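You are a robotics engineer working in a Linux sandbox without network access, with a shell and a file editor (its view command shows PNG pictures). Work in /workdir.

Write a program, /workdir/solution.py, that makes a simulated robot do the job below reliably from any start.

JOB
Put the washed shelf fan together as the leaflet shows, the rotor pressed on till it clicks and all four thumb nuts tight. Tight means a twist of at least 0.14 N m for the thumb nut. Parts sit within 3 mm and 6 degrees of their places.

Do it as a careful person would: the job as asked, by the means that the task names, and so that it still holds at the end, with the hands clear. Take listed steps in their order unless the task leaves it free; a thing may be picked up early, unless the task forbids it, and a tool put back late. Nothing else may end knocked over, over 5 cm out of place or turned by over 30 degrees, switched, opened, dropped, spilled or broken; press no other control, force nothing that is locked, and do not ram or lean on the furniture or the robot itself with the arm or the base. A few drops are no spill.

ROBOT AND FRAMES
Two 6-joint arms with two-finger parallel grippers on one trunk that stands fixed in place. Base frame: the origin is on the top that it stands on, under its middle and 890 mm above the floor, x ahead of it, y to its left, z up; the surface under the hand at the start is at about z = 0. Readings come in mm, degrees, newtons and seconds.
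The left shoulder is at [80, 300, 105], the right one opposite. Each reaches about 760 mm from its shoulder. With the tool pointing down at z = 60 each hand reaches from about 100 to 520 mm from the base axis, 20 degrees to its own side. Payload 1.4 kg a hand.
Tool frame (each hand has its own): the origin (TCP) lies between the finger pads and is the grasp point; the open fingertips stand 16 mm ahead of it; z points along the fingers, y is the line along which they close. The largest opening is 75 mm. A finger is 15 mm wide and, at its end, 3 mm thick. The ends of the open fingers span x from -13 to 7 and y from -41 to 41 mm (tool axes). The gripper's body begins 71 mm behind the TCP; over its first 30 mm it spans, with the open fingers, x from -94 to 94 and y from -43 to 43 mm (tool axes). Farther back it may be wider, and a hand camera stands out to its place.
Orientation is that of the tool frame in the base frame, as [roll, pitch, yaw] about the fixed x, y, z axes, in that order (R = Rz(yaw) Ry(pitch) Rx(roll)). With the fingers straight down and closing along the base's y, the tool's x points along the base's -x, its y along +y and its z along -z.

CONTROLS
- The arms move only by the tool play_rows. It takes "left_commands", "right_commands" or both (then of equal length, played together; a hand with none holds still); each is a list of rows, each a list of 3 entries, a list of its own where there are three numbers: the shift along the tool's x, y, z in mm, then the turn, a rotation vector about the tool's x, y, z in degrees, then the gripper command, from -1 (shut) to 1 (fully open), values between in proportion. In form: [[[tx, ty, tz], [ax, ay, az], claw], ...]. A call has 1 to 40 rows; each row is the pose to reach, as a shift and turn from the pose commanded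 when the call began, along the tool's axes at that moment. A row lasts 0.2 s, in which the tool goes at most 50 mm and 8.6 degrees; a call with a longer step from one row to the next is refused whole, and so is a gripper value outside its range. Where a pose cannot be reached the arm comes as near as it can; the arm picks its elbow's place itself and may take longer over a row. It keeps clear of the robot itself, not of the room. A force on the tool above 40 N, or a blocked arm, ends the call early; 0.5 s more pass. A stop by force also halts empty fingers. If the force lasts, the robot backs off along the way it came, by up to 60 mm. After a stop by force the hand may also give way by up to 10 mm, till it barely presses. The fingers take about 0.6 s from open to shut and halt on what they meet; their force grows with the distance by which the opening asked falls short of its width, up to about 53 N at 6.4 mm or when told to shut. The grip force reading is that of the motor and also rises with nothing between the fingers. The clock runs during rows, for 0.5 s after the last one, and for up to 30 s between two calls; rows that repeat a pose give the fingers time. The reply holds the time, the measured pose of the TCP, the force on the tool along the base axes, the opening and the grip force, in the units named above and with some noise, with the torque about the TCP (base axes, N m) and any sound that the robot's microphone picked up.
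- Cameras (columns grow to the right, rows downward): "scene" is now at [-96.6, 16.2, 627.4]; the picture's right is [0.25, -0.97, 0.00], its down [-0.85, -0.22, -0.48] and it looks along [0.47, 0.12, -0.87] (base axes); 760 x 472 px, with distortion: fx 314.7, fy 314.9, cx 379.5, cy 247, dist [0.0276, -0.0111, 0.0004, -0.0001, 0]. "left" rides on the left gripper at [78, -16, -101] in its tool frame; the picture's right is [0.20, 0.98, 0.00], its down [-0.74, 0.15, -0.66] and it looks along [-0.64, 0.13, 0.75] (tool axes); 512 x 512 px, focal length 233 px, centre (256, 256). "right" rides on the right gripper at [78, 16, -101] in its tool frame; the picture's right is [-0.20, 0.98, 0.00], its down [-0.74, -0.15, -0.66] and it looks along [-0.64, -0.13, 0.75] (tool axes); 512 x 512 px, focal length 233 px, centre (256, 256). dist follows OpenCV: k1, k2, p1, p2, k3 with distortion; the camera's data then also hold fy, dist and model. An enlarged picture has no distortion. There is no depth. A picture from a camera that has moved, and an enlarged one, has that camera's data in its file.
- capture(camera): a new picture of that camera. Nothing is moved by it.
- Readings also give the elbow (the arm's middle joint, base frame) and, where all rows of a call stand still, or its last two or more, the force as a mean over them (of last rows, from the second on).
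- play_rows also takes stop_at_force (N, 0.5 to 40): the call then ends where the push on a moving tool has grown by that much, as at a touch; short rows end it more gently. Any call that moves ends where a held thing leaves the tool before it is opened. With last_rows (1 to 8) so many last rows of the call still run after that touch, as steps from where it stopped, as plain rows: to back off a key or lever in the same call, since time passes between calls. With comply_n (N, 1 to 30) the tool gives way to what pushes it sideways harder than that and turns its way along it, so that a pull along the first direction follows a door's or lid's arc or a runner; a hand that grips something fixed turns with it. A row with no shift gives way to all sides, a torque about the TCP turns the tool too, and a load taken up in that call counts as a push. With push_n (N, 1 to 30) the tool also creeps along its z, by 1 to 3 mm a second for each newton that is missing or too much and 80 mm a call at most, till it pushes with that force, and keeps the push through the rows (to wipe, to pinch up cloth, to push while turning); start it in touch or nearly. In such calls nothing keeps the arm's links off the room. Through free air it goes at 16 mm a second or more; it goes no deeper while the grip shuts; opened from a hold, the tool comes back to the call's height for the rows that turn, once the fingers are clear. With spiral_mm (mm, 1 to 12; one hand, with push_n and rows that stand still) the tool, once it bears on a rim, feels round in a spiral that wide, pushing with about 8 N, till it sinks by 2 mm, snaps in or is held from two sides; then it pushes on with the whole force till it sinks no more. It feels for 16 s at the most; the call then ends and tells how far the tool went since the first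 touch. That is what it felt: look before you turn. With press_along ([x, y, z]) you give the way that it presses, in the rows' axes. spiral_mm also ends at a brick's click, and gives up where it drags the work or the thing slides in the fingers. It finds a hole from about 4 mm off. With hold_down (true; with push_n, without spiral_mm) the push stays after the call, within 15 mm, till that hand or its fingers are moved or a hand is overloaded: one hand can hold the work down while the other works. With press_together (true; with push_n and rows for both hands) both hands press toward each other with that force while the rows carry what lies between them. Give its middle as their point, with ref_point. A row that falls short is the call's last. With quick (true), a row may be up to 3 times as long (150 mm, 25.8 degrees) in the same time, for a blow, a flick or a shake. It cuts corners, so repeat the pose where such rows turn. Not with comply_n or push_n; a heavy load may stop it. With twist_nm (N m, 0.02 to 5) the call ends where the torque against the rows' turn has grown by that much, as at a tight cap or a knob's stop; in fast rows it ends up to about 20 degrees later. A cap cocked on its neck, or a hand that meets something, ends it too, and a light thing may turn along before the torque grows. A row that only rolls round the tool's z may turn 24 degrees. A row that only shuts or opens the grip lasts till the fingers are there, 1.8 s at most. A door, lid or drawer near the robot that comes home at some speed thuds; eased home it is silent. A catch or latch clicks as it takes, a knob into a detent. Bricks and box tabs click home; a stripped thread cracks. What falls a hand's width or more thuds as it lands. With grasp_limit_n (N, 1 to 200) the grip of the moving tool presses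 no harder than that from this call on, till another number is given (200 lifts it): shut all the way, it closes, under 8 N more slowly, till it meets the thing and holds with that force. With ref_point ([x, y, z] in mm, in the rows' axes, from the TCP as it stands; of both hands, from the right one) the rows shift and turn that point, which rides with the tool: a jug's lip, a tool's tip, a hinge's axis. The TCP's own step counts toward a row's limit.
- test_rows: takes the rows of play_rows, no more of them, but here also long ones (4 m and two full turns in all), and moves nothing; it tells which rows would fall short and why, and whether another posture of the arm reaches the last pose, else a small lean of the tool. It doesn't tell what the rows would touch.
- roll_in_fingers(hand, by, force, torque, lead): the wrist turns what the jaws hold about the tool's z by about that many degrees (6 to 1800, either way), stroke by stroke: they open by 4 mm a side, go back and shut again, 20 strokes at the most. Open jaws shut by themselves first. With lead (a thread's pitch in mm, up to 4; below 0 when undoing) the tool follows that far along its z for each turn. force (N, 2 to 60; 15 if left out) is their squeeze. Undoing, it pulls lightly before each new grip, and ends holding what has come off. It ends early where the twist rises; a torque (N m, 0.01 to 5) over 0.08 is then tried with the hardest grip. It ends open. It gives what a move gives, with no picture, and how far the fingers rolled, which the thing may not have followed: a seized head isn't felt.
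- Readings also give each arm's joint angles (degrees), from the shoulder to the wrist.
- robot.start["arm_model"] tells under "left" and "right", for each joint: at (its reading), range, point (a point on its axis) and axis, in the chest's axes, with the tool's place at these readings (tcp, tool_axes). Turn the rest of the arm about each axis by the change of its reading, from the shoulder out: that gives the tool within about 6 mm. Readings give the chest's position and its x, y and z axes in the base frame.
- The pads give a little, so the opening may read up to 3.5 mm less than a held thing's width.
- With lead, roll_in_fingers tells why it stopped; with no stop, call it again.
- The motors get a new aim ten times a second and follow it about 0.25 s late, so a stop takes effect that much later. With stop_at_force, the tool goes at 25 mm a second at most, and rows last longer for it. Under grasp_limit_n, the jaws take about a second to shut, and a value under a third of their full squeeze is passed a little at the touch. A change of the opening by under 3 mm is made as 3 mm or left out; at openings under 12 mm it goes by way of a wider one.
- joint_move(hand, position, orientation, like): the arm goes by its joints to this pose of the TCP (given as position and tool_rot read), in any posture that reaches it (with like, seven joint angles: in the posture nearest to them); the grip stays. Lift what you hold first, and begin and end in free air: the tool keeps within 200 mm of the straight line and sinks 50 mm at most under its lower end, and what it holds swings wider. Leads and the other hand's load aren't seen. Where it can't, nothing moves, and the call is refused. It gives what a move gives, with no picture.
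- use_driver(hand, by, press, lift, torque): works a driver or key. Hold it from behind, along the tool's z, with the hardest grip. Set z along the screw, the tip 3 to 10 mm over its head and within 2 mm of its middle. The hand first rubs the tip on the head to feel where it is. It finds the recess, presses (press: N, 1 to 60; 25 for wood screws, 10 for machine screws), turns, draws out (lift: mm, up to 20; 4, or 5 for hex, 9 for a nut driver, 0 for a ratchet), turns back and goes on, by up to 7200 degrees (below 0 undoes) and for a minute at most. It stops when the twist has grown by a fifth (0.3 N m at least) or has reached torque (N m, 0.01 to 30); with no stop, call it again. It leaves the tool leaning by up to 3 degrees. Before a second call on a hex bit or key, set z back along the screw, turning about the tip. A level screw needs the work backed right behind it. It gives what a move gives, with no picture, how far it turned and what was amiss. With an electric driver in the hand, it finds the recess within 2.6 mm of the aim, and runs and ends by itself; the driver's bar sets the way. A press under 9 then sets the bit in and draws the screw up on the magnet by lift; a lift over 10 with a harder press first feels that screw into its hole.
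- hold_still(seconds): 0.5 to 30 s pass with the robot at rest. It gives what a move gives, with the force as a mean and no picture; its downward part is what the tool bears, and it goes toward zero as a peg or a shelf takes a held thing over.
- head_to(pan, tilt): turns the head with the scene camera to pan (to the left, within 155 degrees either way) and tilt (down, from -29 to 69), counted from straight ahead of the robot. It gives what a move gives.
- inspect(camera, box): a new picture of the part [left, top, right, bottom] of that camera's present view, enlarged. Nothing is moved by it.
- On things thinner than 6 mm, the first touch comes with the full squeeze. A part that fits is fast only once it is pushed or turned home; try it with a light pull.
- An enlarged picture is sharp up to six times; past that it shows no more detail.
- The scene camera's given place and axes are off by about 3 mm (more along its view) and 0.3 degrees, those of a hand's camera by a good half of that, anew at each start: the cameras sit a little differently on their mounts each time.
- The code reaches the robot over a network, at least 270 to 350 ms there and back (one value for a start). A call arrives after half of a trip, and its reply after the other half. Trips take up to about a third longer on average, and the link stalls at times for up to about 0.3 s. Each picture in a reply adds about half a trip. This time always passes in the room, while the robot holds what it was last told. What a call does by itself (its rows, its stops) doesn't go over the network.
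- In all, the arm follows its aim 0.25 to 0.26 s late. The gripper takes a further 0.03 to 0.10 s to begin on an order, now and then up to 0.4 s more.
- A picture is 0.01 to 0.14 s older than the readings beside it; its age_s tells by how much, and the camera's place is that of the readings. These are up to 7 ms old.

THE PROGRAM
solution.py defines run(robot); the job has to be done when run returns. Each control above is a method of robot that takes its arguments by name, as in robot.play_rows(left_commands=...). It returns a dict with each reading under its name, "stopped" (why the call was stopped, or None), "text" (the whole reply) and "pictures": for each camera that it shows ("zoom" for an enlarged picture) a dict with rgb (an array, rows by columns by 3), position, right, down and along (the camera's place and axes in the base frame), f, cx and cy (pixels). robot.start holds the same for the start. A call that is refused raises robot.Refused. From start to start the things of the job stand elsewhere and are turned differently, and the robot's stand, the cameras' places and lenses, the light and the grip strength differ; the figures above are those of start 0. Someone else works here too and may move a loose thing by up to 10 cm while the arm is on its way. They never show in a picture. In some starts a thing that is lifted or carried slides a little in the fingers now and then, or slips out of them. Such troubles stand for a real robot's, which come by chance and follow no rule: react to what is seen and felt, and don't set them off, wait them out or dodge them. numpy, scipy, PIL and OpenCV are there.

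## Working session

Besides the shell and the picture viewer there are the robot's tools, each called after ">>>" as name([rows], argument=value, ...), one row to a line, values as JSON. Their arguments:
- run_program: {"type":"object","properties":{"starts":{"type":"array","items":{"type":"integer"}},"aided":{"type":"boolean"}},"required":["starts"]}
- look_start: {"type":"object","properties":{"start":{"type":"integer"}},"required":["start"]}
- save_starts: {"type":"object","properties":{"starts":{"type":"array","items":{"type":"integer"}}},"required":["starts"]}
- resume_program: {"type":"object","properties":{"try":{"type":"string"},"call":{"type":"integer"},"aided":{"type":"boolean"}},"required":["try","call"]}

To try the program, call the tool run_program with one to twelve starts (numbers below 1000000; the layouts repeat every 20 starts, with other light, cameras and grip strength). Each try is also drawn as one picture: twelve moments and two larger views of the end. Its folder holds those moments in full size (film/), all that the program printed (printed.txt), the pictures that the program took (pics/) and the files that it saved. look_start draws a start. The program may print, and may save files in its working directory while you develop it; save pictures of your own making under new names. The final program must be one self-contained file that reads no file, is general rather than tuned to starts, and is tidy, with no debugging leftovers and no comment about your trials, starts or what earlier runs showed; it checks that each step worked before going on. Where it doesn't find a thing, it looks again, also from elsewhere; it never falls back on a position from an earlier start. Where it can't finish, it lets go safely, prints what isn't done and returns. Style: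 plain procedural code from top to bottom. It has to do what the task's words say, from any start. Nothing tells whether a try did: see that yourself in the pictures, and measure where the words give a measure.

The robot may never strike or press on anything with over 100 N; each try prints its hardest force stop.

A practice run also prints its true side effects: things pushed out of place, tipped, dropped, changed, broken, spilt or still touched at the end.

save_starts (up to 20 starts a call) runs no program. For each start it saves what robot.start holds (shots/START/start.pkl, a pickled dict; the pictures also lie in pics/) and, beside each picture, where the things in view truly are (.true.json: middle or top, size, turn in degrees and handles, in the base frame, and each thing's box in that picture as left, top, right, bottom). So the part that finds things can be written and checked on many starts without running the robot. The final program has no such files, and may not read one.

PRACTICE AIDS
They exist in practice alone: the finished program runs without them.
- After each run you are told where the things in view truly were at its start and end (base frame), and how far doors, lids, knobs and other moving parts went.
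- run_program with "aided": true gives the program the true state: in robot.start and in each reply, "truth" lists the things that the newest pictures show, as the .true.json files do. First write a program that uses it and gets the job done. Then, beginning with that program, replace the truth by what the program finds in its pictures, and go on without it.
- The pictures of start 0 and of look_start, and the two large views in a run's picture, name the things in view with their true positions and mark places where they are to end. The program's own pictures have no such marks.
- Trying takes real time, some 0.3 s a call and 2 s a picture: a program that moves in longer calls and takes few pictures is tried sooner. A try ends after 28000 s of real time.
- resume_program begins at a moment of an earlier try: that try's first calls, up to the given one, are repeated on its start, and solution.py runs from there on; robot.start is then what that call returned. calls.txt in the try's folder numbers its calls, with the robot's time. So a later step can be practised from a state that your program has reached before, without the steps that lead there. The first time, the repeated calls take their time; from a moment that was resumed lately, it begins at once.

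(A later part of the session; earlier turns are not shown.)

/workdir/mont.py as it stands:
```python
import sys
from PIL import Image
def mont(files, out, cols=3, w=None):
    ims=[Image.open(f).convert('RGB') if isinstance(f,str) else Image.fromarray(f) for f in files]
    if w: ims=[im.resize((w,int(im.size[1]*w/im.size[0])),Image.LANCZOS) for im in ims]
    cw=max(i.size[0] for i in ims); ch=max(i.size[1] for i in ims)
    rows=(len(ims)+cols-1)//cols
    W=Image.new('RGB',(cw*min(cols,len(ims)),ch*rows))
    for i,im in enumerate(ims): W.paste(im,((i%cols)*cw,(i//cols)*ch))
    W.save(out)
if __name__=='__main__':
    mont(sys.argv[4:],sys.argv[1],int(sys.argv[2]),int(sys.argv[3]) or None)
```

View /tmp/a.png

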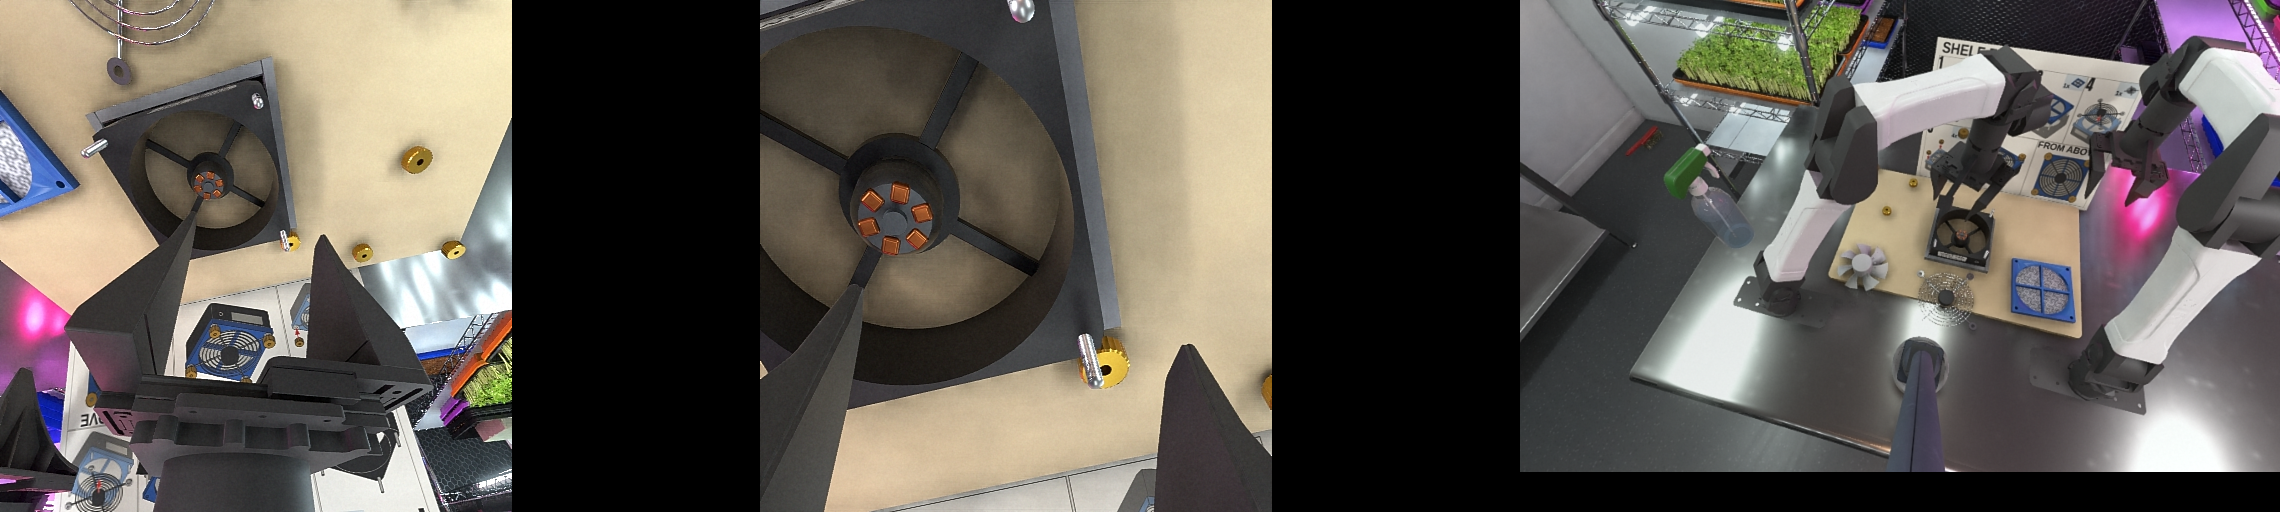

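```bash
mkdir -p /workdir/dev; cd /workdir/dev; cat > kin.py <<'EOF'
import numpy as np, pickle
from scipy.spatial.transform import Rotation as Rot
IDX=[0,1,3,4,5,6]
def rodr(w):
    t=np.linalg.norm(w)
    if t<1e-12: return np.eye(3)
    k=w/t; K=np.array([[0,-k[2],k[1]],[k[2],0,-k[0]],[-k[1],k[0],0]])
    return np.eye(3)+np.sin(t)*K+(1-np.cos(t))*K@K
def model(start,h):
    m=start["arm_model"][h]; c=np.array(start["chest position"])
    ax=np.array(m["axis"])[IDX]; ax/=np.linalg.norm(ax,axis=1)[:,None]
    return dict(at=np.array(m["at"])[IDX],rng=np.array(m["range"])[IDX],pt=np.array(m["point"])[IDX]+c,ax=ax,tcp=np.array(m["tcp"])+c,R=Rot.from_matrix(np.array(m["tool_axes"]).T).as_matrix())
def fk(m,q):
    R=np.eye(3); t=np.zeros(3); P=[];A=[]
    for i in range(6):
        p=R@m["pt"][i]+t; a=R@m["ax"][i]; P.append(p);A.append(a)
        Q=rodr(a*np.radians(q[i]-m["at"][i]))
        R=Q@R; t=Q@(t-p)+p
    p=R@m["tcp"]+t; P=np.array(P);A=np.array(A)
    J=np.vstack([np.cross(A,p-P).T*np.pi/180,A.T])
    return p,R@m["R"],J,P
def ik(m,p1,R1,q=None):
    q=m["at"].copy() if q is None else np.array(q,float)
    for i in range(60):
        p,R,J,_=fk(m,q)
        e=np.r_[p1-p,Rot.from_matrix(R1@R.T).as_rotvec(degrees=True)]
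        if np.abs(e).max()<0.01: return q,True
        d=np.linalg.solve(J.T@J+1e-3*np.eye(6),J.T@e)
        q+=d*min(1,20/np.abs(d).max())
    return q,False
def down(yaw): return Rot.from_euler("xyz",[180,0,180+yaw],degrees=True).as_matrix()
if __name__=="__main__":
    s=pickle.load(open('/workdir/shots/0/start.pkl','rb'))
    m=model(s,'left')
    print(fk(m,[49.9,35.5,57.9,86.5,89.9,22.8])[0], "cf 292.7,-2.9,125.4")
    for yawrel in (0,60,90,115):
      print('yaw rel',yawrel)
      for r in range(100,620,40):
        ok=[]
        for z in range(0,260,5):
            q,o=ik(m,np.array([60+r,300,z]),down(yawrel))
            if o and np.all(q>=m['rng'][:,0]) and np.all(q<=m['rng'][:,1]): ok.append(z)
        print((r,ok[0],ok[-1]) if ok else (r,None),end=' ')
      print()
    for k in (1,5,7):
        s=pickle.load(open(f'/workdir/shots/{k}/start.pkl','rb')); print(s['text'].replace('\n','; ')[:900]); print(s['pictures']['scene']['position'],s['pictures']['scene']['f'],s['pictures']['left']['f'],s['pictures']['right']['f'])
EOF
python3 kin.py
```

```text
[292.5006564   -2.83235729 124.88568653] cf 292.7,-2.9,125.4
yaw rel 0
(100, 0, 145) (140, 0, 165) (180, 0, 175) (220, 0, 180) (260, 0, 175) (300, 0, 165) (340, 0, 150) (380, 0, 125) (420, 0, 90) (460, 0, 30) (500, None) (540, None) (580, None) 
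yaw rel 60
(100, 0, 140) (140, 0, 160) (180, 0, 170) (220, 0, 175) (260, 0, 175) (300, 0, 170) (340, 0, 160) (380, 0, 140) (420, 0, 110) (460, 0, 65) (500, None) (540, None) (580, None) 
yaw rel 90
(100, 0, 125) (140, 0, 150) (180, 0, 165) (220, 0, 175) (260, 0, 180) (300, 0, 175) (340, 0, 165) (380, 0, 150) (420, 0, 125) (460, 0, 90) (500, 0, 35) (540, None) (580, None) 
yaw rel 115
(100, 0, 110) (140, 0, 140) (180, 0, 160) (220, 0, 170) (260, 0, 175) (300, 0, 175) (340, 0, 170) (380, 0, 160) (420, 0, 140) (460, 0, 110) (500, 0, 65) (540, None) (580, None) 
clock: 0.0; left_position: [397.7, 296.2, 114.2]; left_tool_rot: [-179.6, -0.8, -179.9]; left_ft_force: [0.3, 0.2, -0.3]; left_wrist_torque: [-0.02, -0.05, 0.02]; left_width: 75.0; left_gripper_force: 0.1; left_joint angles: [0.4, 25.4, 0.0, 76.0, 79.5, 89.6, 0.5]; left_elbow: [193.1, 298.9, 343.9]; right_position: [397.2, -296.3, 120.8]; right_tool_rot: [179.7, -1.7, 179.9]; right_ft_force: [-0.3, -0.7, -0.3]; right_wrist_torque: [0.01, 0.0, -0.01]; right_width: 75.0; right_gripper_force: 0.1; right_joint angles: [0.4, 26.2, 0.0, 73.6, 81.9, 89.7, 0.5]; right_elbow: [197.0, -299.0, 342.1]; chest position: [0.1, 0.0, 105.2]; chest axes: [[1.0, 0.0, 0.0], [0.0, 1.0, 0.0], [0.0, 0.0, 1.0]]; head pan, tilt: [-8.6, 59.4]
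[-93.4 -10.1 629.3] 370.5 233.4 233.4
clock: 0.0; left_position: [393.8, 296.1, 116.1]; left_tool_rot: [-179.7, -1.6, -179.9]; left_ft_force: [0.3, 0.6, 0.7]; left_wrist_torque: [0.02, 0.02, 0.0]; left_width: 75.0; left_gripper_force: 0.1; left_joint angles: [0.4, 25.2, 0.0, 76.0, 80.4, 89.7, 0.5]; left_elbow: [192.8, 299.1, 344.1]; right_position: [397.5, -296.5, 121.4]; right_tool_rot: [179.8, -1.6, 179.9]; right_ft_force: [0.8, 0.3, -0.6]; right_wrist_torque: [-0.01, 0.02, -0.01]; right_width: 75.0; right_gripper_force: 0.0; right_joint angles: [0.4, 26.2, 0.0, 73.3, 82.1, 89.8, 0.6]; right_elbow: [196.9, -299.0, 342.1]; chest position: [-0.2, 0.0, 104.9]; chest axes: [[1.0, 0.0, 0.0], [0.0, 1.0, 0.0], [0.0, 0.0, 1.0]]; head pan, tilt: [-9.4, 59.4]
[-93.5 -11.1 629.3] 396.5 233.4 233.4
clock: 0.0; left_position: [396.9, 295.8, 116.3]; left_tool_rot: [-179.7, -0.9, -180.0]; left_ft_force: [0.4, -0.2, 0.2]; left_wrist_torque: [0.0, -0.04, -0.04]; left_width: 74.9; left_gripper_force: 0.2; left_joint angles: [0.5, 25.2, 0.0, 75.8, 79.8, 89.6, 0.5]; left_elbow: [192.9, 299.0, 344.1]; right_position: [396.3, -295.8, 121.5]; right_tool_rot: [179.7, -1.8, 179.7]; right_ft_force: [-0.2, -0.5, 0.9]; right_wrist_torque: [-0.02, 0.03, -0.04]; right_width: 74.9; right_gripper_force: 0.1; right_joint angles: [0.4, 26.2, 0.0, 73.4, 82.3, 89.6, 0.8]; right_elbow: [195.9, -298.9, 342.0]; chest position: [-0.0, 0.1, 105.1]; chest axes: [[1.0, 0.0, 0.0], [0.0, 1.0, 0.0], [0.0, 0.0, 1.0]]; head pan, tilt: [2.7, 60.2]
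[-93.7   3.  628.3] 324.3 233.4 233.4
```

```bash
cd /workdir; cat > solution.py <<'EOF'
import sys; sys.path.insert(0,'/workdir/dev')
import numpy as np, time, pickle, os
from kin import *
def pose(r,h):
    return np.array(r[h+"_position"],float), Rot.from_euler("xyz", r[h+"_tool_rot"], degrees=True).as_matrix()
def jq(r,h): return np.array(r[h+"_joint angles"])[IDX]
def row(m,q0,q1,claw):
    p,R,_,_=fk(m,q0); p1,R1,_,_=fk(m,q1)
    return [list(R.T@(p1-p)),list(Rot.from_matrix(R.T@R1).as_rotvec(degrees=True)),claw]
def run(robot):
    np.set_printoptions(precision=2,suppress=True,linewidth=200)
    log=[]
    h='right'
    m=model(robot.start,h)
    q,ok=ik(m,np.array([290,-40,125.]),Rot.from_euler('z',35,degrees=True).as_matrix()@Rot.from_euler('y',-8,degrees=True).as_matrix()@down(0))
    p,R,_,_=fk(m,q)
    t=time.time()
    r=robot.joint_move(hand=h,position=list(p),orientation=list(Rot.from_matrix(R).as_euler('xyz',degrees=True)))
    print(time.time()-t,q,'\n',r['text'])
    def rec(r,qc,pic):
        qm,_=ik(m,*pose(r,h),jq(r,h))
        pics=[]
        if pic:
            pics=[robot.capture(camera=h)['pictures'][h], robot.inspect(camera=h,box=[128,30,384,286])['pictures']['zoom']]
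        log.append(dict(qc=qc.copy(),qm=qm,jq=jq(r,h),pose=pose(r,h),f=r[h+'_ft_force'],t=r[h+'_wrist_torque'],pics=pics,clock=r['clock']))
    rec(r,q,True)
    step=np.array([.15,.15,.15,.4,.4,.4])
    k=0
    for s in [1]*10+[-1]*20+[1]*14:
        q1=q+s*step; k+=1
        r=robot.play_rows(**{h+'_commands':[row(m,q,q1,1)]*2}); q=q1
        rec(r,q,k%2==0)
    for s in [6,-6,6,-6,-3,3,-10,10]:
        q1=q+s*step*[2,2,2,1,1,1]
        r=robot.play_rows(**{h+'_commands':[row(m,q,q+(q1-q)*min(1,(i+1)/3),1) for i in range(5)]}); q=q1
        rec(r,q,True)
        r=robot.hold_still(seconds=2); rec(r,q,False)
    pickle.dump(log,open('log.pkl','wb'))
EOF
```

```text
(no output)
```

>>> run_program(starts=[0])

```text
start 0: the program ran to its end; ended at 118 s after 123 calls; force stops 0; side effects: none; picture: runs/004_start0/film.png
truly, at the start (base frame, mm): dust filter middle [212.0, -210.0, 18.0], turned -86.0 degrees; wire guard middle [143.0, -23.0, 19.0], turned 101.0 degrees; seven-vane rotor middle [167.0, 161.0, 27.0], turned 45.0 degrees; thumb nut middle [319.0, 150.0, 20.0], turned -132.0 degrees; thumb nut middle [443.0, 216.0, 20.0], turned -31.0 degrees; thumb nut middle [377.0, 29.0, 20.0], turned -171.0 degrees; thumb nut middle [417.0, 109.0, 20.0], turned -126.0 degrees; fan leaflet middle [547.0, -100.0, 133.0], turned -90.0 degrees; misting bottle trigger middle [219.0, 458.0, 184.0], turned to -0.0 degrees (shut 0.0, open 20.0); misting bottle middle [189.0, 463.0, 114.0], turned 170.0 degrees; fan housing middle [290.0, -30.0, 44.0], turned -90.0 degrees; fan work board middle [290.0, -30.0, 12.0], turned -90.0 degrees
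truly, at the end (base frame, mm): dust filter middle [212.0, -210.0, 18.0], turned -86.0 degrees; wire guard middle [143.0, -23.0, 19.0], turned 101.0 degrees; seven-vane rotor middle [167.0, 161.0, 27.0], turned 45.0 degrees; thumb nut middle [319.0, 150.0, 20.0], turned -132.0 degrees; thumb nut middle [443.0, 216.0, 20.0], turned -31.0 degrees; thumb nut middle [377.0, 29.0, 20.0], turned -171.0 degrees; thumb nut middle [417.0, 109.0, 20.0], turned -126.0 degrees; fan housing middle [290.0, -30.0, 44.0], turned -90.0 degrees; fan work board middle [290.0, -30.0, 12.0], turned -90.0 degrees; misting bottle trigger middle [219.0, 458.0, 184.0], turned to -0.0 degrees (shut 0.0, open 20.0); fan leaflet middle [547.0, -100.0, 133.0], turned -90.0 degrees; misting bottle middle [189.0, 463.0, 114.0], turned 170.0 degrees
truly, parts that move: misting bottle trigger turns from 0 (shut) to 20 (open) degrees: -0 at the start, -0 to -0 on the way, -0 at the end
1.7731752395629883 [47.78 18.77 81.74 71.67 91.77 12.66] 
 clock: 1.4
left_position: [398.3, 295.9, 114.5]
left_tool_rot: [-179.7, -0.6, -180.0]
left_ft_force: [0.6, -0.1, 0.1]
left_wrist_torque: [-0.02, -0.02, -0.01]
left_width: 75.0
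left_gripper_force: 0.0
left_joint angles: [0.5, 25.3, 0.0, 76.1, 79.2, 89.7, 0.5]
left_elbow: [193.2, 299.0, 344.0]
right_position: [290.9, -36.8, 121.7]
right_tool_rot: [179.6, 7.6, -144.7]
right_ft_force: [3.1, 2.7, 2.1]
right_wrist_torque: [0.0, 0.03, 0.01]
right_width: 75.0
right_gripper_force: 0.2
right_joint angles: [47.8, 19.8, 0.0, 81.2, 71.5, 91.3, 12.4]
right_elbow: [134.1, -218.9, 353.1]
chest position: [0.2, -0.0, 104.9]
chest axes: [[1.0, 0.0, 0.0], [0.0, 1.0, 0.0], [0.0, 0.0, 1.0]]
head pan, tilt: [14.3, 61.0]
```

```bash
cd /workdir; head -12 runs/004_start0/printed.txt; python3 -c "
import matplotlib" ; python3 -c "
import pickle,numpy as np
np.set_printoptions(precision=2,suppress=True,linewidth=200)
L=pickle.load(open('runs/004_start0/log.pkl','rb'))
for l in L: print(l['qc']-L[0]['qc'],l['qc']-l['qm'])
"
```

```text
1.7731752395629883 [47.78 18.77 81.74 71.67 91.77 12.66] 
 clock: 1.4
left_position: [398.3, 295.9, 114.5]
left_tool_rot: [-179.7, -0.6, -180.0]
left_ft_force: [0.6, -0.1, 0.1]
left_wrist_torque: [-0.02, -0.02, -0.01]
left_width: 75.0
left_gripper_force: 0.0
left_joint angles: [0.5, 25.3, 0.0, 76.1, 79.2, 89.7, 0.5]
left_elbow: [193.2, 299.0, 344.0]
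right_position: [290.9, -36.8, 121.7]
right_tool_rot: [179.6, 7.6, -144.7]
[0. 0. 0. 0. 0. 0.] [-0.03 -0.96  0.52  0.14  0.51  0.26]
[0.15 0.15 0.15 0.4  0.4  0.4 ] [ 0.1  -0.45 -0.11  0.36  0.52  0.52]
[0.3 0.3 0.3 0.8 0.8 0.8] [ 0.05 -0.29 -0.04  0.4   0.4   0.12]
[0.45 0.45 0.45 1.2  1.2  1.2 ] [ 0.16 -0.1  -0.15  0.78  0.22  0.27]
[0.6 0.6 0.6 1.6 1.6 1.6] [ 0.13 -0.05  0.14  0.49  0.18 -0.02]
[0.75 0.75 0.75 2.   2.   2.  ] [ 0.19  0.1  -0.13  0.63  0.34  0.36]
[0.9 0.9 0.9 2.4 2.4 2.4] [ 0.12  0.28 -0.23  0.61  0.34  0.22]
[1.05 1.05 1.05 2.8  2.8  2.8 ] [0.21 0.33 0.06 0.52 0.31 0.15]
[1.2 1.2 1.2 3.2 3.2 3.2] [0.16 0.37 0.18 0.12 0.33 0.42]
[1.35 1.35 1.35 3.6  3.6  3.6 ] [ 0.08  0.57 -0.19  0.48  0.21  0.27]
[1.5 1.5 1.5 4.  4.  4. ] [ 0.12  0.33 -0.03  0.08  0.21  0.24]
[1.35 1.35 1.35 3.6  3.6  3.6 ] [ 0.05  0.14 -0.08 -0.36 -0.1  -0.18]
[1.2 1.2 1.2 3.2 3.2 3.2] [-0.02  0.03 -0.25  0.07 -0.2  -0.18]
[1.05 1.05 1.05 2.8  2.8  2.8 ] [-0.09 -0.11 -0.37 -0.02 -0.25 -0.09]
[0.9 0.9 0.9 2.4 2.4 2.4] [-0.14 -0.23 -0.57 -0.3  -0.27 -0.48]
[0.75 0.75 0.75 2.   2.   2.  ] [-0.28 -0.42 -0.59 -0.25 -0.27 -0.45]
[0.6 0.6 0.6 1.6 1.6 1.6] [-0.22 -0.48 -0.71 -0.49 -0.18 -0.23]
[0.45 0.45 0.45 1.2  1.2  1.2 ] [-0.4  -0.6  -0.17 -0.43 -0.44 -0.33]
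[0.3 0.3 0.3 0.8 0.8 0.8] [-0.33 -0.67 -0.04 -0.55 -0.38 -0.6 ]
[0.15 0.15 0.15 0.4  0.4  0.4 ] [-0.12 -0.76  0.05 -0.59 -0.24 -0.22]
[0. 0. 0. 0. 0. 0.] [-0.1  -0.77 -0.06 -0.63 -0.09 -0.14]
[-0.15 -0.15 -0.15 -0.4  -0.4  -0.4 ] [-0.11 -0.72 -0.04 -0.33 -0.32 -0.47]
[-0.3 -0.3 -0.3 -0.8 -0.8 -0.8] [-0.08 -0.64 -0.2  -0.49 -0.01 -0.18]
[-0.45 -0.45 -0.45 -1.2  -1.2  -1.2 ] [-0.19 -0.49 -0.43 -0.05 -0.16 -0.12]
[-0.6 -0.6 -0.6 -1.6 -1.6 -1.6] [-0.15 -0.71 -0.33 -0.32 -0.05 -0.12]
[-0.75 -0.75 -0.75 -2.   -2.   -2.  ] [-0.17 -0.65 -0.4  -0.16 -0.2  -0.47]
[-0.9 -0.9 -0.9 -2.4 -2.4 -2.4] [-0.27 -0.4  -0.19  0.05 -0.23 -0.18]
[-1.05 -1.05 -1.05 -2.8  -2.8  -2.8 ] [-0.29 -0.4  -0.26  0.07 -0.26 -0.14]
[-1.2 -1.2 -1.2 -3.2 -3.2 -3.2] [-0.16 -0.51 -0.36 -0.04 -0.18 -0.36]
[-1.35 -1.35 -1.35 -3.6  -3.6  -3.6 ] [-0.25 -0.54 -0.41 -0.34 -0.33 -0.3 ]
[-1.5 -1.5 -1.5 -4.  -4.  -4. ] [-0.31 -0.56 -0.19 -0.4  -0.37 -0.29]
[-1.35 -1.35 -1.35 -3.6  -3.6  -3.6 ] [-0.19 -0.43  0.01 -0.02  0.02  0.08]
[-1.2 -1.2 -1.2 -3.2 -3.2 -3.2] [-0.28 -0.21  0.08  0.04 -0.03  0.04]
[-1.05 -1.05 -1.05 -2.8  -2.8  -2.8 ] [-0.02 -0.15  0.25 -0.03  0.11  0.24]
[-0.9 -0.9 -0.9 -2.4 -2.4 -2.4] [ 0.1  -0.05  0.37  0.25  0.5   0.41]
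[-0.75 -0.75 -0.75 -2.   -2.   -2.  ] [0.08 0.11 0.5  0.15 0.16 0.24]
[-0.6 -0.6 -0.6 -1.6 -1.6 -1.6] [0.23 0.31 0.34 0.29 0.39 0.32]
[-0.45 -0.45 -0.45 -1.2  -1.2  -1.2 ] [ 0.15  0.41 -0.08  0.21  0.27  0.07]
[-0.3 -0.3 -0.3 -0.8 -0.8 -0.8] [0.1  0.59 0.06 0.31 0.3  0.36]
[-0.15 -0.15 -0.15 -0.4  -0.4  -0.4 ] [ 0.12  0.49  0.33 -0.06  0.16  0.02]
[0. 0. 0. 0. 0. 0.] [0.21 0.46 0.25 0.14 0.59 0.43]
[0.15 0.15 0.15 0.4  0.4  0.4 ] [0.26 0.6  0.29 0.17 0.2  0.32]
[0.3 0.3 0.3 0.8 0.8 0.8] [ 0.16  0.63 -0.04  0.3  -0.01  0.05]
[0.45 0.45 0.45 1.2  1.2  1.2 ] [ 0.35  0.59 -0.05  0.37  0.47  0.57]
[0.6 0.6 0.6 1.6 1.6 1.6] [ 0.23  0.55 -0.08  0.15  0.31  0.27]
[2.4 2.4 2.4 4.  4.  4. ] [ 0.11  0.74 -0.34  0.4   0.19  0.11]
[2.4 2.4 2.4 4.  4.  4. ] [ 0.11  0.66 -0.27  0.32  0.22  0.11]
[0.6 0.6 0.6 1.6 1.6 1.6] [-0.19 -0.96 -0.16 -0.34 -0.45 -0.3 ]
[0.6 0.6 0.6 1.6 1.6 1.6] [-0.18 -0.89 -0.16 -0.3  -0.48 -0.29]
[2.4 2.4 2.4 4.  4.  4. ] [0.25 0.24 0.61 0.23 0.33 0.46]
[2.4 2.4 2.4 4.  4.  4. ] [0.22 0.27 0.53 0.28 0.33 0.43]
[0.6 0.6 0.6 1.6 1.6 1.6] [-0.2  -0.77 -0.31 -0.06 -0.44 -0.4 ]
[0.6 0.6 0.6 1.6 1.6 1.6] [-0.14 -0.76 -0.3  -0.06 -0.34 -0.44]
[-0.3 -0.3 -0.3  0.4  0.4  0.4] [-0.43 -0.75  0.24 -0.51 -0.46 -0.55]
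[-0.3 -0.3 -0.3  0.4  0.4  0.4] [-0.38 -0.67  0.17 -0.41 -0.38 -0.49]
[0.6 0.6 0.6 1.6 1.6 1.6] [0.09 0.15 0.44 0.09 0.16 0.03]
[0.6 0.6 0.6 1.6 1.6 1.6] [0.08 0.17 0.4  0.12 0.16 0.02]
[-2.4 -2.4 -2.4 -2.4 -2.4 -2.4] [-0.3  -0.8  -0.25 -0.28 -0.42 -0.42]
[-2.4 -2.4 -2.4 -2.4 -2.4 -2.4] [-0.28 -0.83 -0.15 -0.34 -0.41 -0.4 ]
[0.6 0.6 0.6 1.6 1.6 1.6] [0.02 0.48 0.57 0.27 0.21 0.08]
[0.6 0.6 0.6 1.6 1.6 1.6] [0.03 0.42 0.6  0.2  0.24 0.09]Traceback (most recent call last):
  File "<string>", line 2, in <module>
    import matplotlib
ModuleNotFoundError: No module named 'matplotlib'
```

```bash
cd /workdir; cat > dev/vis0.py <<'EOF'
import numpy as np, json, cv2
from PIL import Image
def load(f):
    d=json.load(open(f[:-4]+'.json')); d={k:(np.array(v) if isinstance(v,list) else v) for k,v in d.items()}
    d['rgb']=np.array(Image.open(f).convert('RGB')); return d
def ray(p,u,v):
    return p['along']+p['right']*(u-p['cx'])/p['f']+p['down']*(v-p['cy'])/p['f']
def onz(p,u,v,z):
    d=ray(p,u,v); return p['position']+d*(z-p['position'][2])/d[2]
EOF
python3 -c "
import sys; sys.path.insert(0,'dev')
from vis0 import *
np.set_printoptions(precision=1,suppress=True)
p=load('runs/002_start0/pics/006_zoom.png')
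Image.fromarray(p['rgb'][20:473,140:600]).resize((1380,1359),Image.BICUBIC).save('/tmp/a.png')
import pickle
L=pickle.load(open('runs/004_start0/log.pkl','rb'))
Image.fromarray(L[0]['pics'][1]['rgb']).resize((1024,1024),Image.BICUBIC).save('/tmp/b.png')
"
```

```text
(no output)
```

View /tmp/a.png

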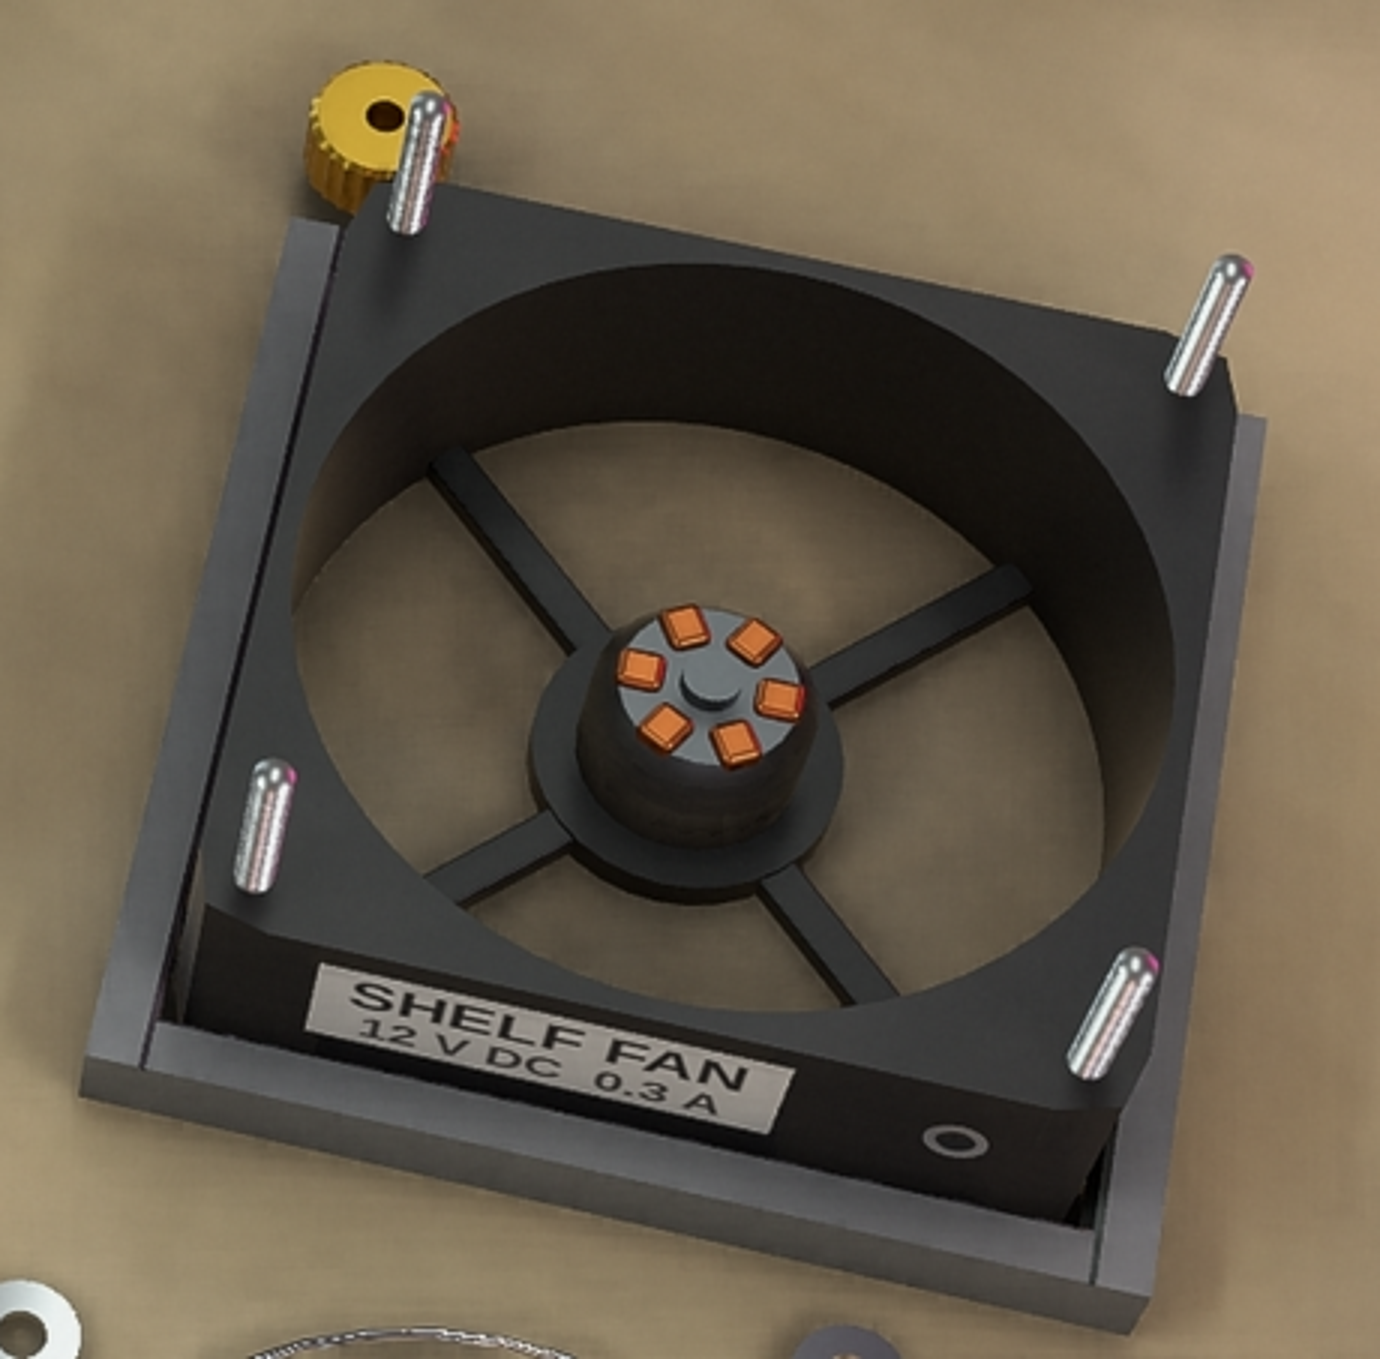

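View /tmp/b.png

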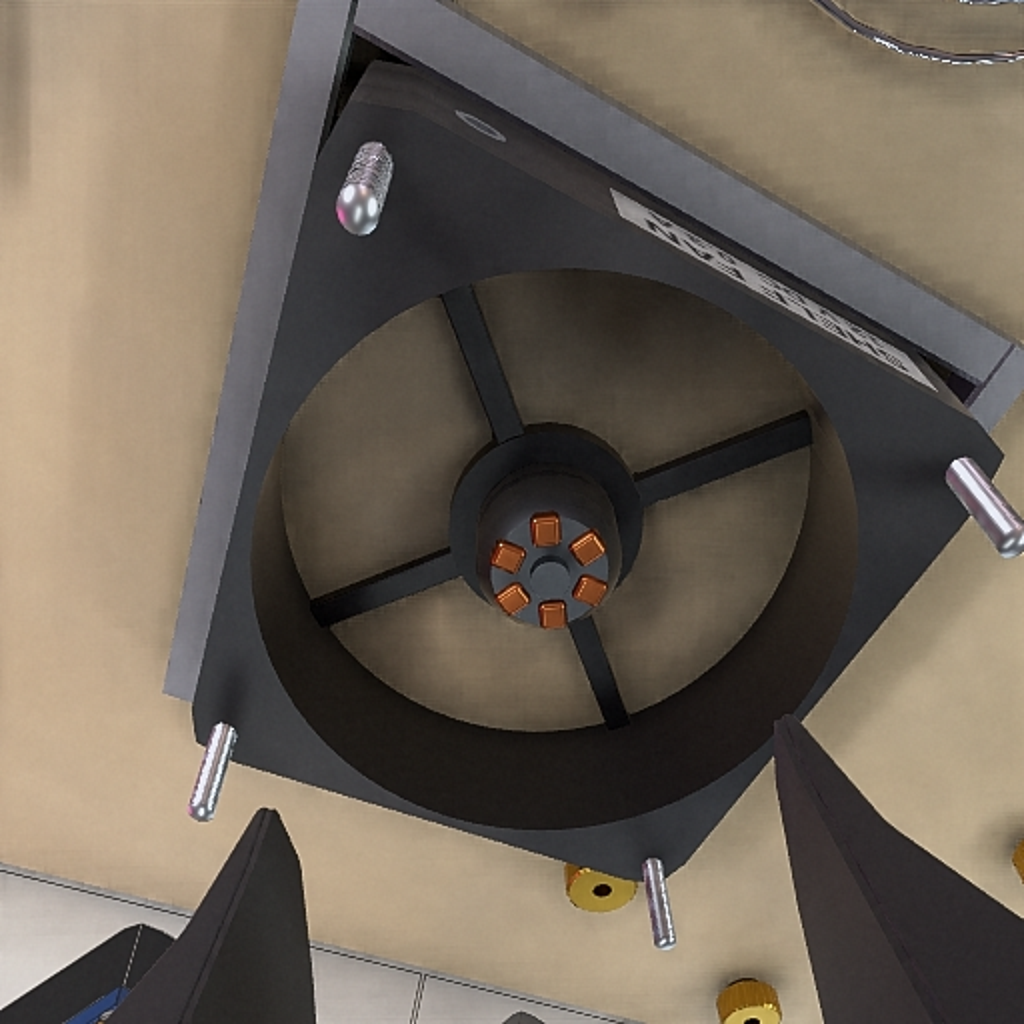

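```bash
cd /workdir; python3 -c "
import sys; sys.path.insert(0,'dev')
from vis0 import *
from scipy.optimize import least_squares
from scipy.spatial.transform import Rotation as Rot
import pickle
np.set_printoptions(precision=2,suppress=True,linewidth=200)
A=load('runs/002_start0/pics/006_zoom.png')
B=pickle.load(open('runs/004_start0/log.pkl','rb'))[0]['pics'][1]
names='s zt zs n nz c ly0 ly1 lz0 lz1 bz ni'.split()
x0=[52.5,52,73.5,69,24,52,42,-20,30,45,36,60.5]
def pts(P):
    s,zt,zs,n,nz,c,ly0,ly1,lz0,lz1,bz,ni=P
    a=[((-s,s,zt),(253,880)),((-s,-s,zt),(1087,1065)),((s,s,zt),(405,222)),((s,-s,zt),(1183,383)),
       ((-s,s,zs),(273,780)),((-s,-s,zs),(1137,968)),((s,s,zs),(428,110)),((s,-s,zs),(1233,272)),
       ((-n,n,12),(80,1097)),((-n,n,nz),(87,1057)),((-n,-n,12),(1130,1335)),((-n,-n,nz),(1148,1297)),((n,n,nz),(290,218)),((n,-n,nz),(1267,420)),
       ((-ni,ni,nz),(160,1020)),((-60,ly0,lz1),(320,963)),((-60,ly1,lz1),(795,1069)),((-60,ly0,lz0),(305,1030)),((-60,ly1,lz0),(772,1134)),
       ((-60,c,zt),(272,935)),((-60,-c,zt),(1055,1107)),((-c,-60,zt),(1152,1052)),((60,-c,zt),(1170,331)),((c,-60,zt),(1237,412)),((0,0,bz),(710,682))]
    b=[((-s,-s,zs),(359,212)),((-s,s,zs),(1010,538)),((s,-s,zs),(203,808)),((s,s,zs),(664,937)),((-s,-s,zt),(374,160)),((-s,s,zt),(963,473)),((s,-s,zt),(224,733)),((s,s,zt),(653,866)),
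       ((n,-n,nz),(163,692)),((0,0,bz),(549,576)),((-60,ly1,lz1),(618,213)),((-60,ly1,lz0),(610,188)),((-60,ly0,lz1),(937,392)),((-ni,-ni,nz),(352,30))]
    return a,b
def res(x):
    a,b=pts(x[12:]); out=[]
    for p,L,d,sc,off in((A,a,x[:6],3,(140,20)),(B,b,x[6:12],2,(0,0))):
        X=np.array([l[0] for l in L],float)+[290,-30,0]; uv=(np.array([l[1] for l in L])+.5)/sc-.5+off
        R=np.array([p['right'],p['down'],p['along']])@Rot.from_rotvec(d[3:],degrees=True).as_matrix().T
        C=(X-p['position']-d[:3])@R.T
        out+=list((C[:,:2]/C[:,2:]*p['f']+[p['cx'],p['cy']]-uv).ravel())
    return np.r_[out,x[:3]/10,x[3:6]]
r=least_squares(res,np.r_[np.zeros(12),x0])
print(r.x[:6],r.x[6:12],dict(zip(names,r.x[12:].round(2).tolist())),np.std(r.fun))
"
```

```text
[ 3.67 -1.68  0.55 -0.07 -0.01  0.02] [-2.12 -2.64 -0.94 -0.67 -0.38  0.08] {'s': 52.47, 'zt': 50.11, 'zs': 74.18, 'n': 68.67, 'nz': 23.52, 'c': 49.18, 'ly0': 42.11, 'ly1': -18.14, 'lz0': 27.89, 'lz1': 45.36, 'bz': 35.24, 'ni': 60.74} 0.6352346677389975
```

```bash
cd /workdir; cat > solution.py <<'EOF'
import sys; sys.path.insert(0,'/workdir/dev')
import numpy as np, time, pickle, os
from kin import *
def pose(r,h):
    return np.array(r[h+"_position"],float), Rot.from_euler("xyz", r[h+"_tool_rot"], degrees=True).as_matrix()
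def jq(r,h): return np.array(r[h+"_joint angles"])[IDX]
def run(robot):
    np.set_printoptions(precision=2,suppress=True,linewidth=200)
    log=[]
    T=robot.start['truth']
    M={h:model(robot.start,h) for h in('left','right')}
    def view(h,name,c,yawrel,lean,back,z,size):
        m=M[h]; b=m['pt'][0]
        az=np.degrees(np.arctan2(c[1]-b[1],c[0]-b[0]))
        R=Rot.from_euler('z',az+yawrel,degrees=True).as_matrix()@Rot.from_euler('y',-lean,degrees=True).as_matrix()@down(0)
        a=np.radians(az+yawrel)
        p=np.array([c[0]-back*np.cos(a),c[1]-back*np.sin(a),z])
        q,ok=ik(m,p,R)
        if not ok or np.any(q<m['rng'][:,0]) or np.any(q>m['rng'][:,1]): print('skip',name,q); return
        try: r=robot.joint_move(hand=h,position=list(p),orientation=list(Rot.from_matrix(R).as_euler('xyz',degrees=True)))
        except robot.Refused as e: print(name,e); return
        f=robot.capture(camera=h)['pictures'][h]
        d=np.array(c)-f['position']; zz=d@f['along']; u=f['cx']+f['f']*d@f['right']/zz; v=f['cy']+f['f']*d@f['down']/zz; w=max(45,f['f']*size/zz)
        z=robot.inspect(camera=h,box=[max(0,u-w),max(0,v-w),min(512,u+w),min(512,v+w)])['pictures']['zoom']
        log.append(dict(name=name,h=h,c=c,qc=q,jq=jq(r,h),pose=pose(r,h),full=f,zoom=z))
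    get=lambda n:[t for t in T if n in t['name']]
    ro=get('rotor')[0]['centre']; fi=get('filter')[0]['centre']; gu=get('guard')[0]['centre']; ho=get('housing')[0]['centre']
    nuts=sorted(get('nut'),key=lambda t:-t['tilt'])
    n=nuts[0]['centre']
    view('left','nut',n,0,10,0,110,20)
    view('left','nut',n,0,0,0,60,20)
    view('left','nut',n,0,40,20,55,20)
    view('left','nut',n,0,10,0,130,20)
    view('left','rotor',ro,0,0,0,120,70)
    view('left','rotor',ro,50,0,0,80,70)
    view('left','rotor',ro,0,20,20,80,70)
    view('left','rotor',ro,0,0,0,130,70)
    view('left','housing',ho,0,15,0,140,100)
    view('left','housing',ho,0,35,50,130,100)
    view('left','housing',ho,60,15,0,140,100)
    robot.joint_move(hand='left',position=[380,296,120],orientation=[180,0,180])
    view('right','filter',fi,0,0,0,130,90)
    view('right','filter',fi,60,0,0,70,90)
    view('right','filter',fi,-40,10,0,70,90)
    view('right','filter',fi,0,0,0,130,90)
    view('right','guard',gu,0,0,0,120,90)
    view('right','guard',gu,-60,0,0,80,90)
    view('right','guard',gu,0,35,50,70,90)
    view('right','guard',gu,0,0,0,130,90)
    view('right','housing',ho,0,15,0,140,100)
    view('right','housing',ho,0,35,50,130,100)
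    view('right','housing',ho,-60,15,0,140,100)
    view('right','housing',ho,60,15,0,140,100)
    pickle.dump(log,open('log.pkl','wb'))
EOF
```

```text
(no output)
```

>>> run_program(starts=[2], aided=true)

```text
start 2: the program ran to its end; ended at 63 s after 70 calls; force stops 0; side effects: none; picture: runs/005_start2/film.png
truly, at the start (base frame, mm): dust filter middle [224.0, -198.0, 18.0], turned 145.0 degrees; wire guard middle [422.0, -210.0, 20.0], turned -95.0 degrees; seven-vane rotor middle [294.0, 224.0, 27.0], turned 148.0 degrees; thumb nut middle [533.0, 180.0, 8.0], turned 46.0 degrees; thumb nut middle [206.0, 69.0, 20.0], turned 142.0 degrees; thumb nut middle [420.0, 260.0, 8.0], turned -15.0 degrees; thumb nut middle [397.0, 160.0, 20.0], turned -45.0 degrees; misting bottle middle [239.0, 463.0, 114.0], turned 170.0 degrees; fan leaflet middle [597.0, -100.0, 133.0], turned -90.0 degrees; fan housing middle [340.0, -30.0, 44.0], turned -90.0 degrees; fan work board middle [340.0, -30.0, 12.0], turned -90.0 degrees
truly, at the end (base frame, mm): dust filter middle [224.0, -198.0, 18.0], turned 145.0 degrees; wire guard middle [422.0, -210.0, 20.0], turned -95.0 degrees; seven-vane rotor middle [302.0, 162.0, 27.0], turned 149.0 degrees; thumb nut middle [533.0, 180.0, 8.0], turned 46.0 degrees; thumb nut middle [206.0, 69.0, 20.0], turned 142.0 degrees; thumb nut middle [420.0, 260.0, 8.0], turned -15.0 degrees; thumb nut middle [397.0, 160.0, 20.0], turned -45.0 degrees; fan housing middle [340.0, -30.0, 44.0], turned -90.0 degrees; fan work board middle [340.0, -30.0, 12.0], turned -90.0 degrees; misting bottle middle [239.0, 463.0, 114.0], turned 170.0 degrees; fan leaflet middle [597.0, -100.0, 133.0], turned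 -90.0 degrees
```

```bash
cd /workdir; python3 -c "
import pickle,numpy as np
from mont import mont
L=pickle.load(open('runs/005_start2/log.pkl','rb'))
print([(i,l['name']) for i,l in enumerate(L)])
mont([l['zoom']['rgb'] for l in L if l['name'] in('nut','rotor')],'/tmp/a.png',4,400)
mont([l['zoom']['rgb'] for l in L if l['name'] in('filter','guard')],'/tmp/b.png',4,400)
"
```

```text
[(0, 'nut'), (1, 'nut'), (2, 'nut'), (3, 'nut'), (4, 'rotor'), (5, 'rotor'), (6, 'rotor'), (7, 'rotor'), (8, 'housing'), (9, 'housing'), (10, 'housing'), (11, 'filter'), (12, 'filter'), (13, 'filter'), (14, 'filter'), (15, 'guard'), (16, 'guard'), (17, 'guard'), (18, 'guard'), (19, 'housing'), (20, 'housing'), (21, 'housing'), (22, 'housing')]
```

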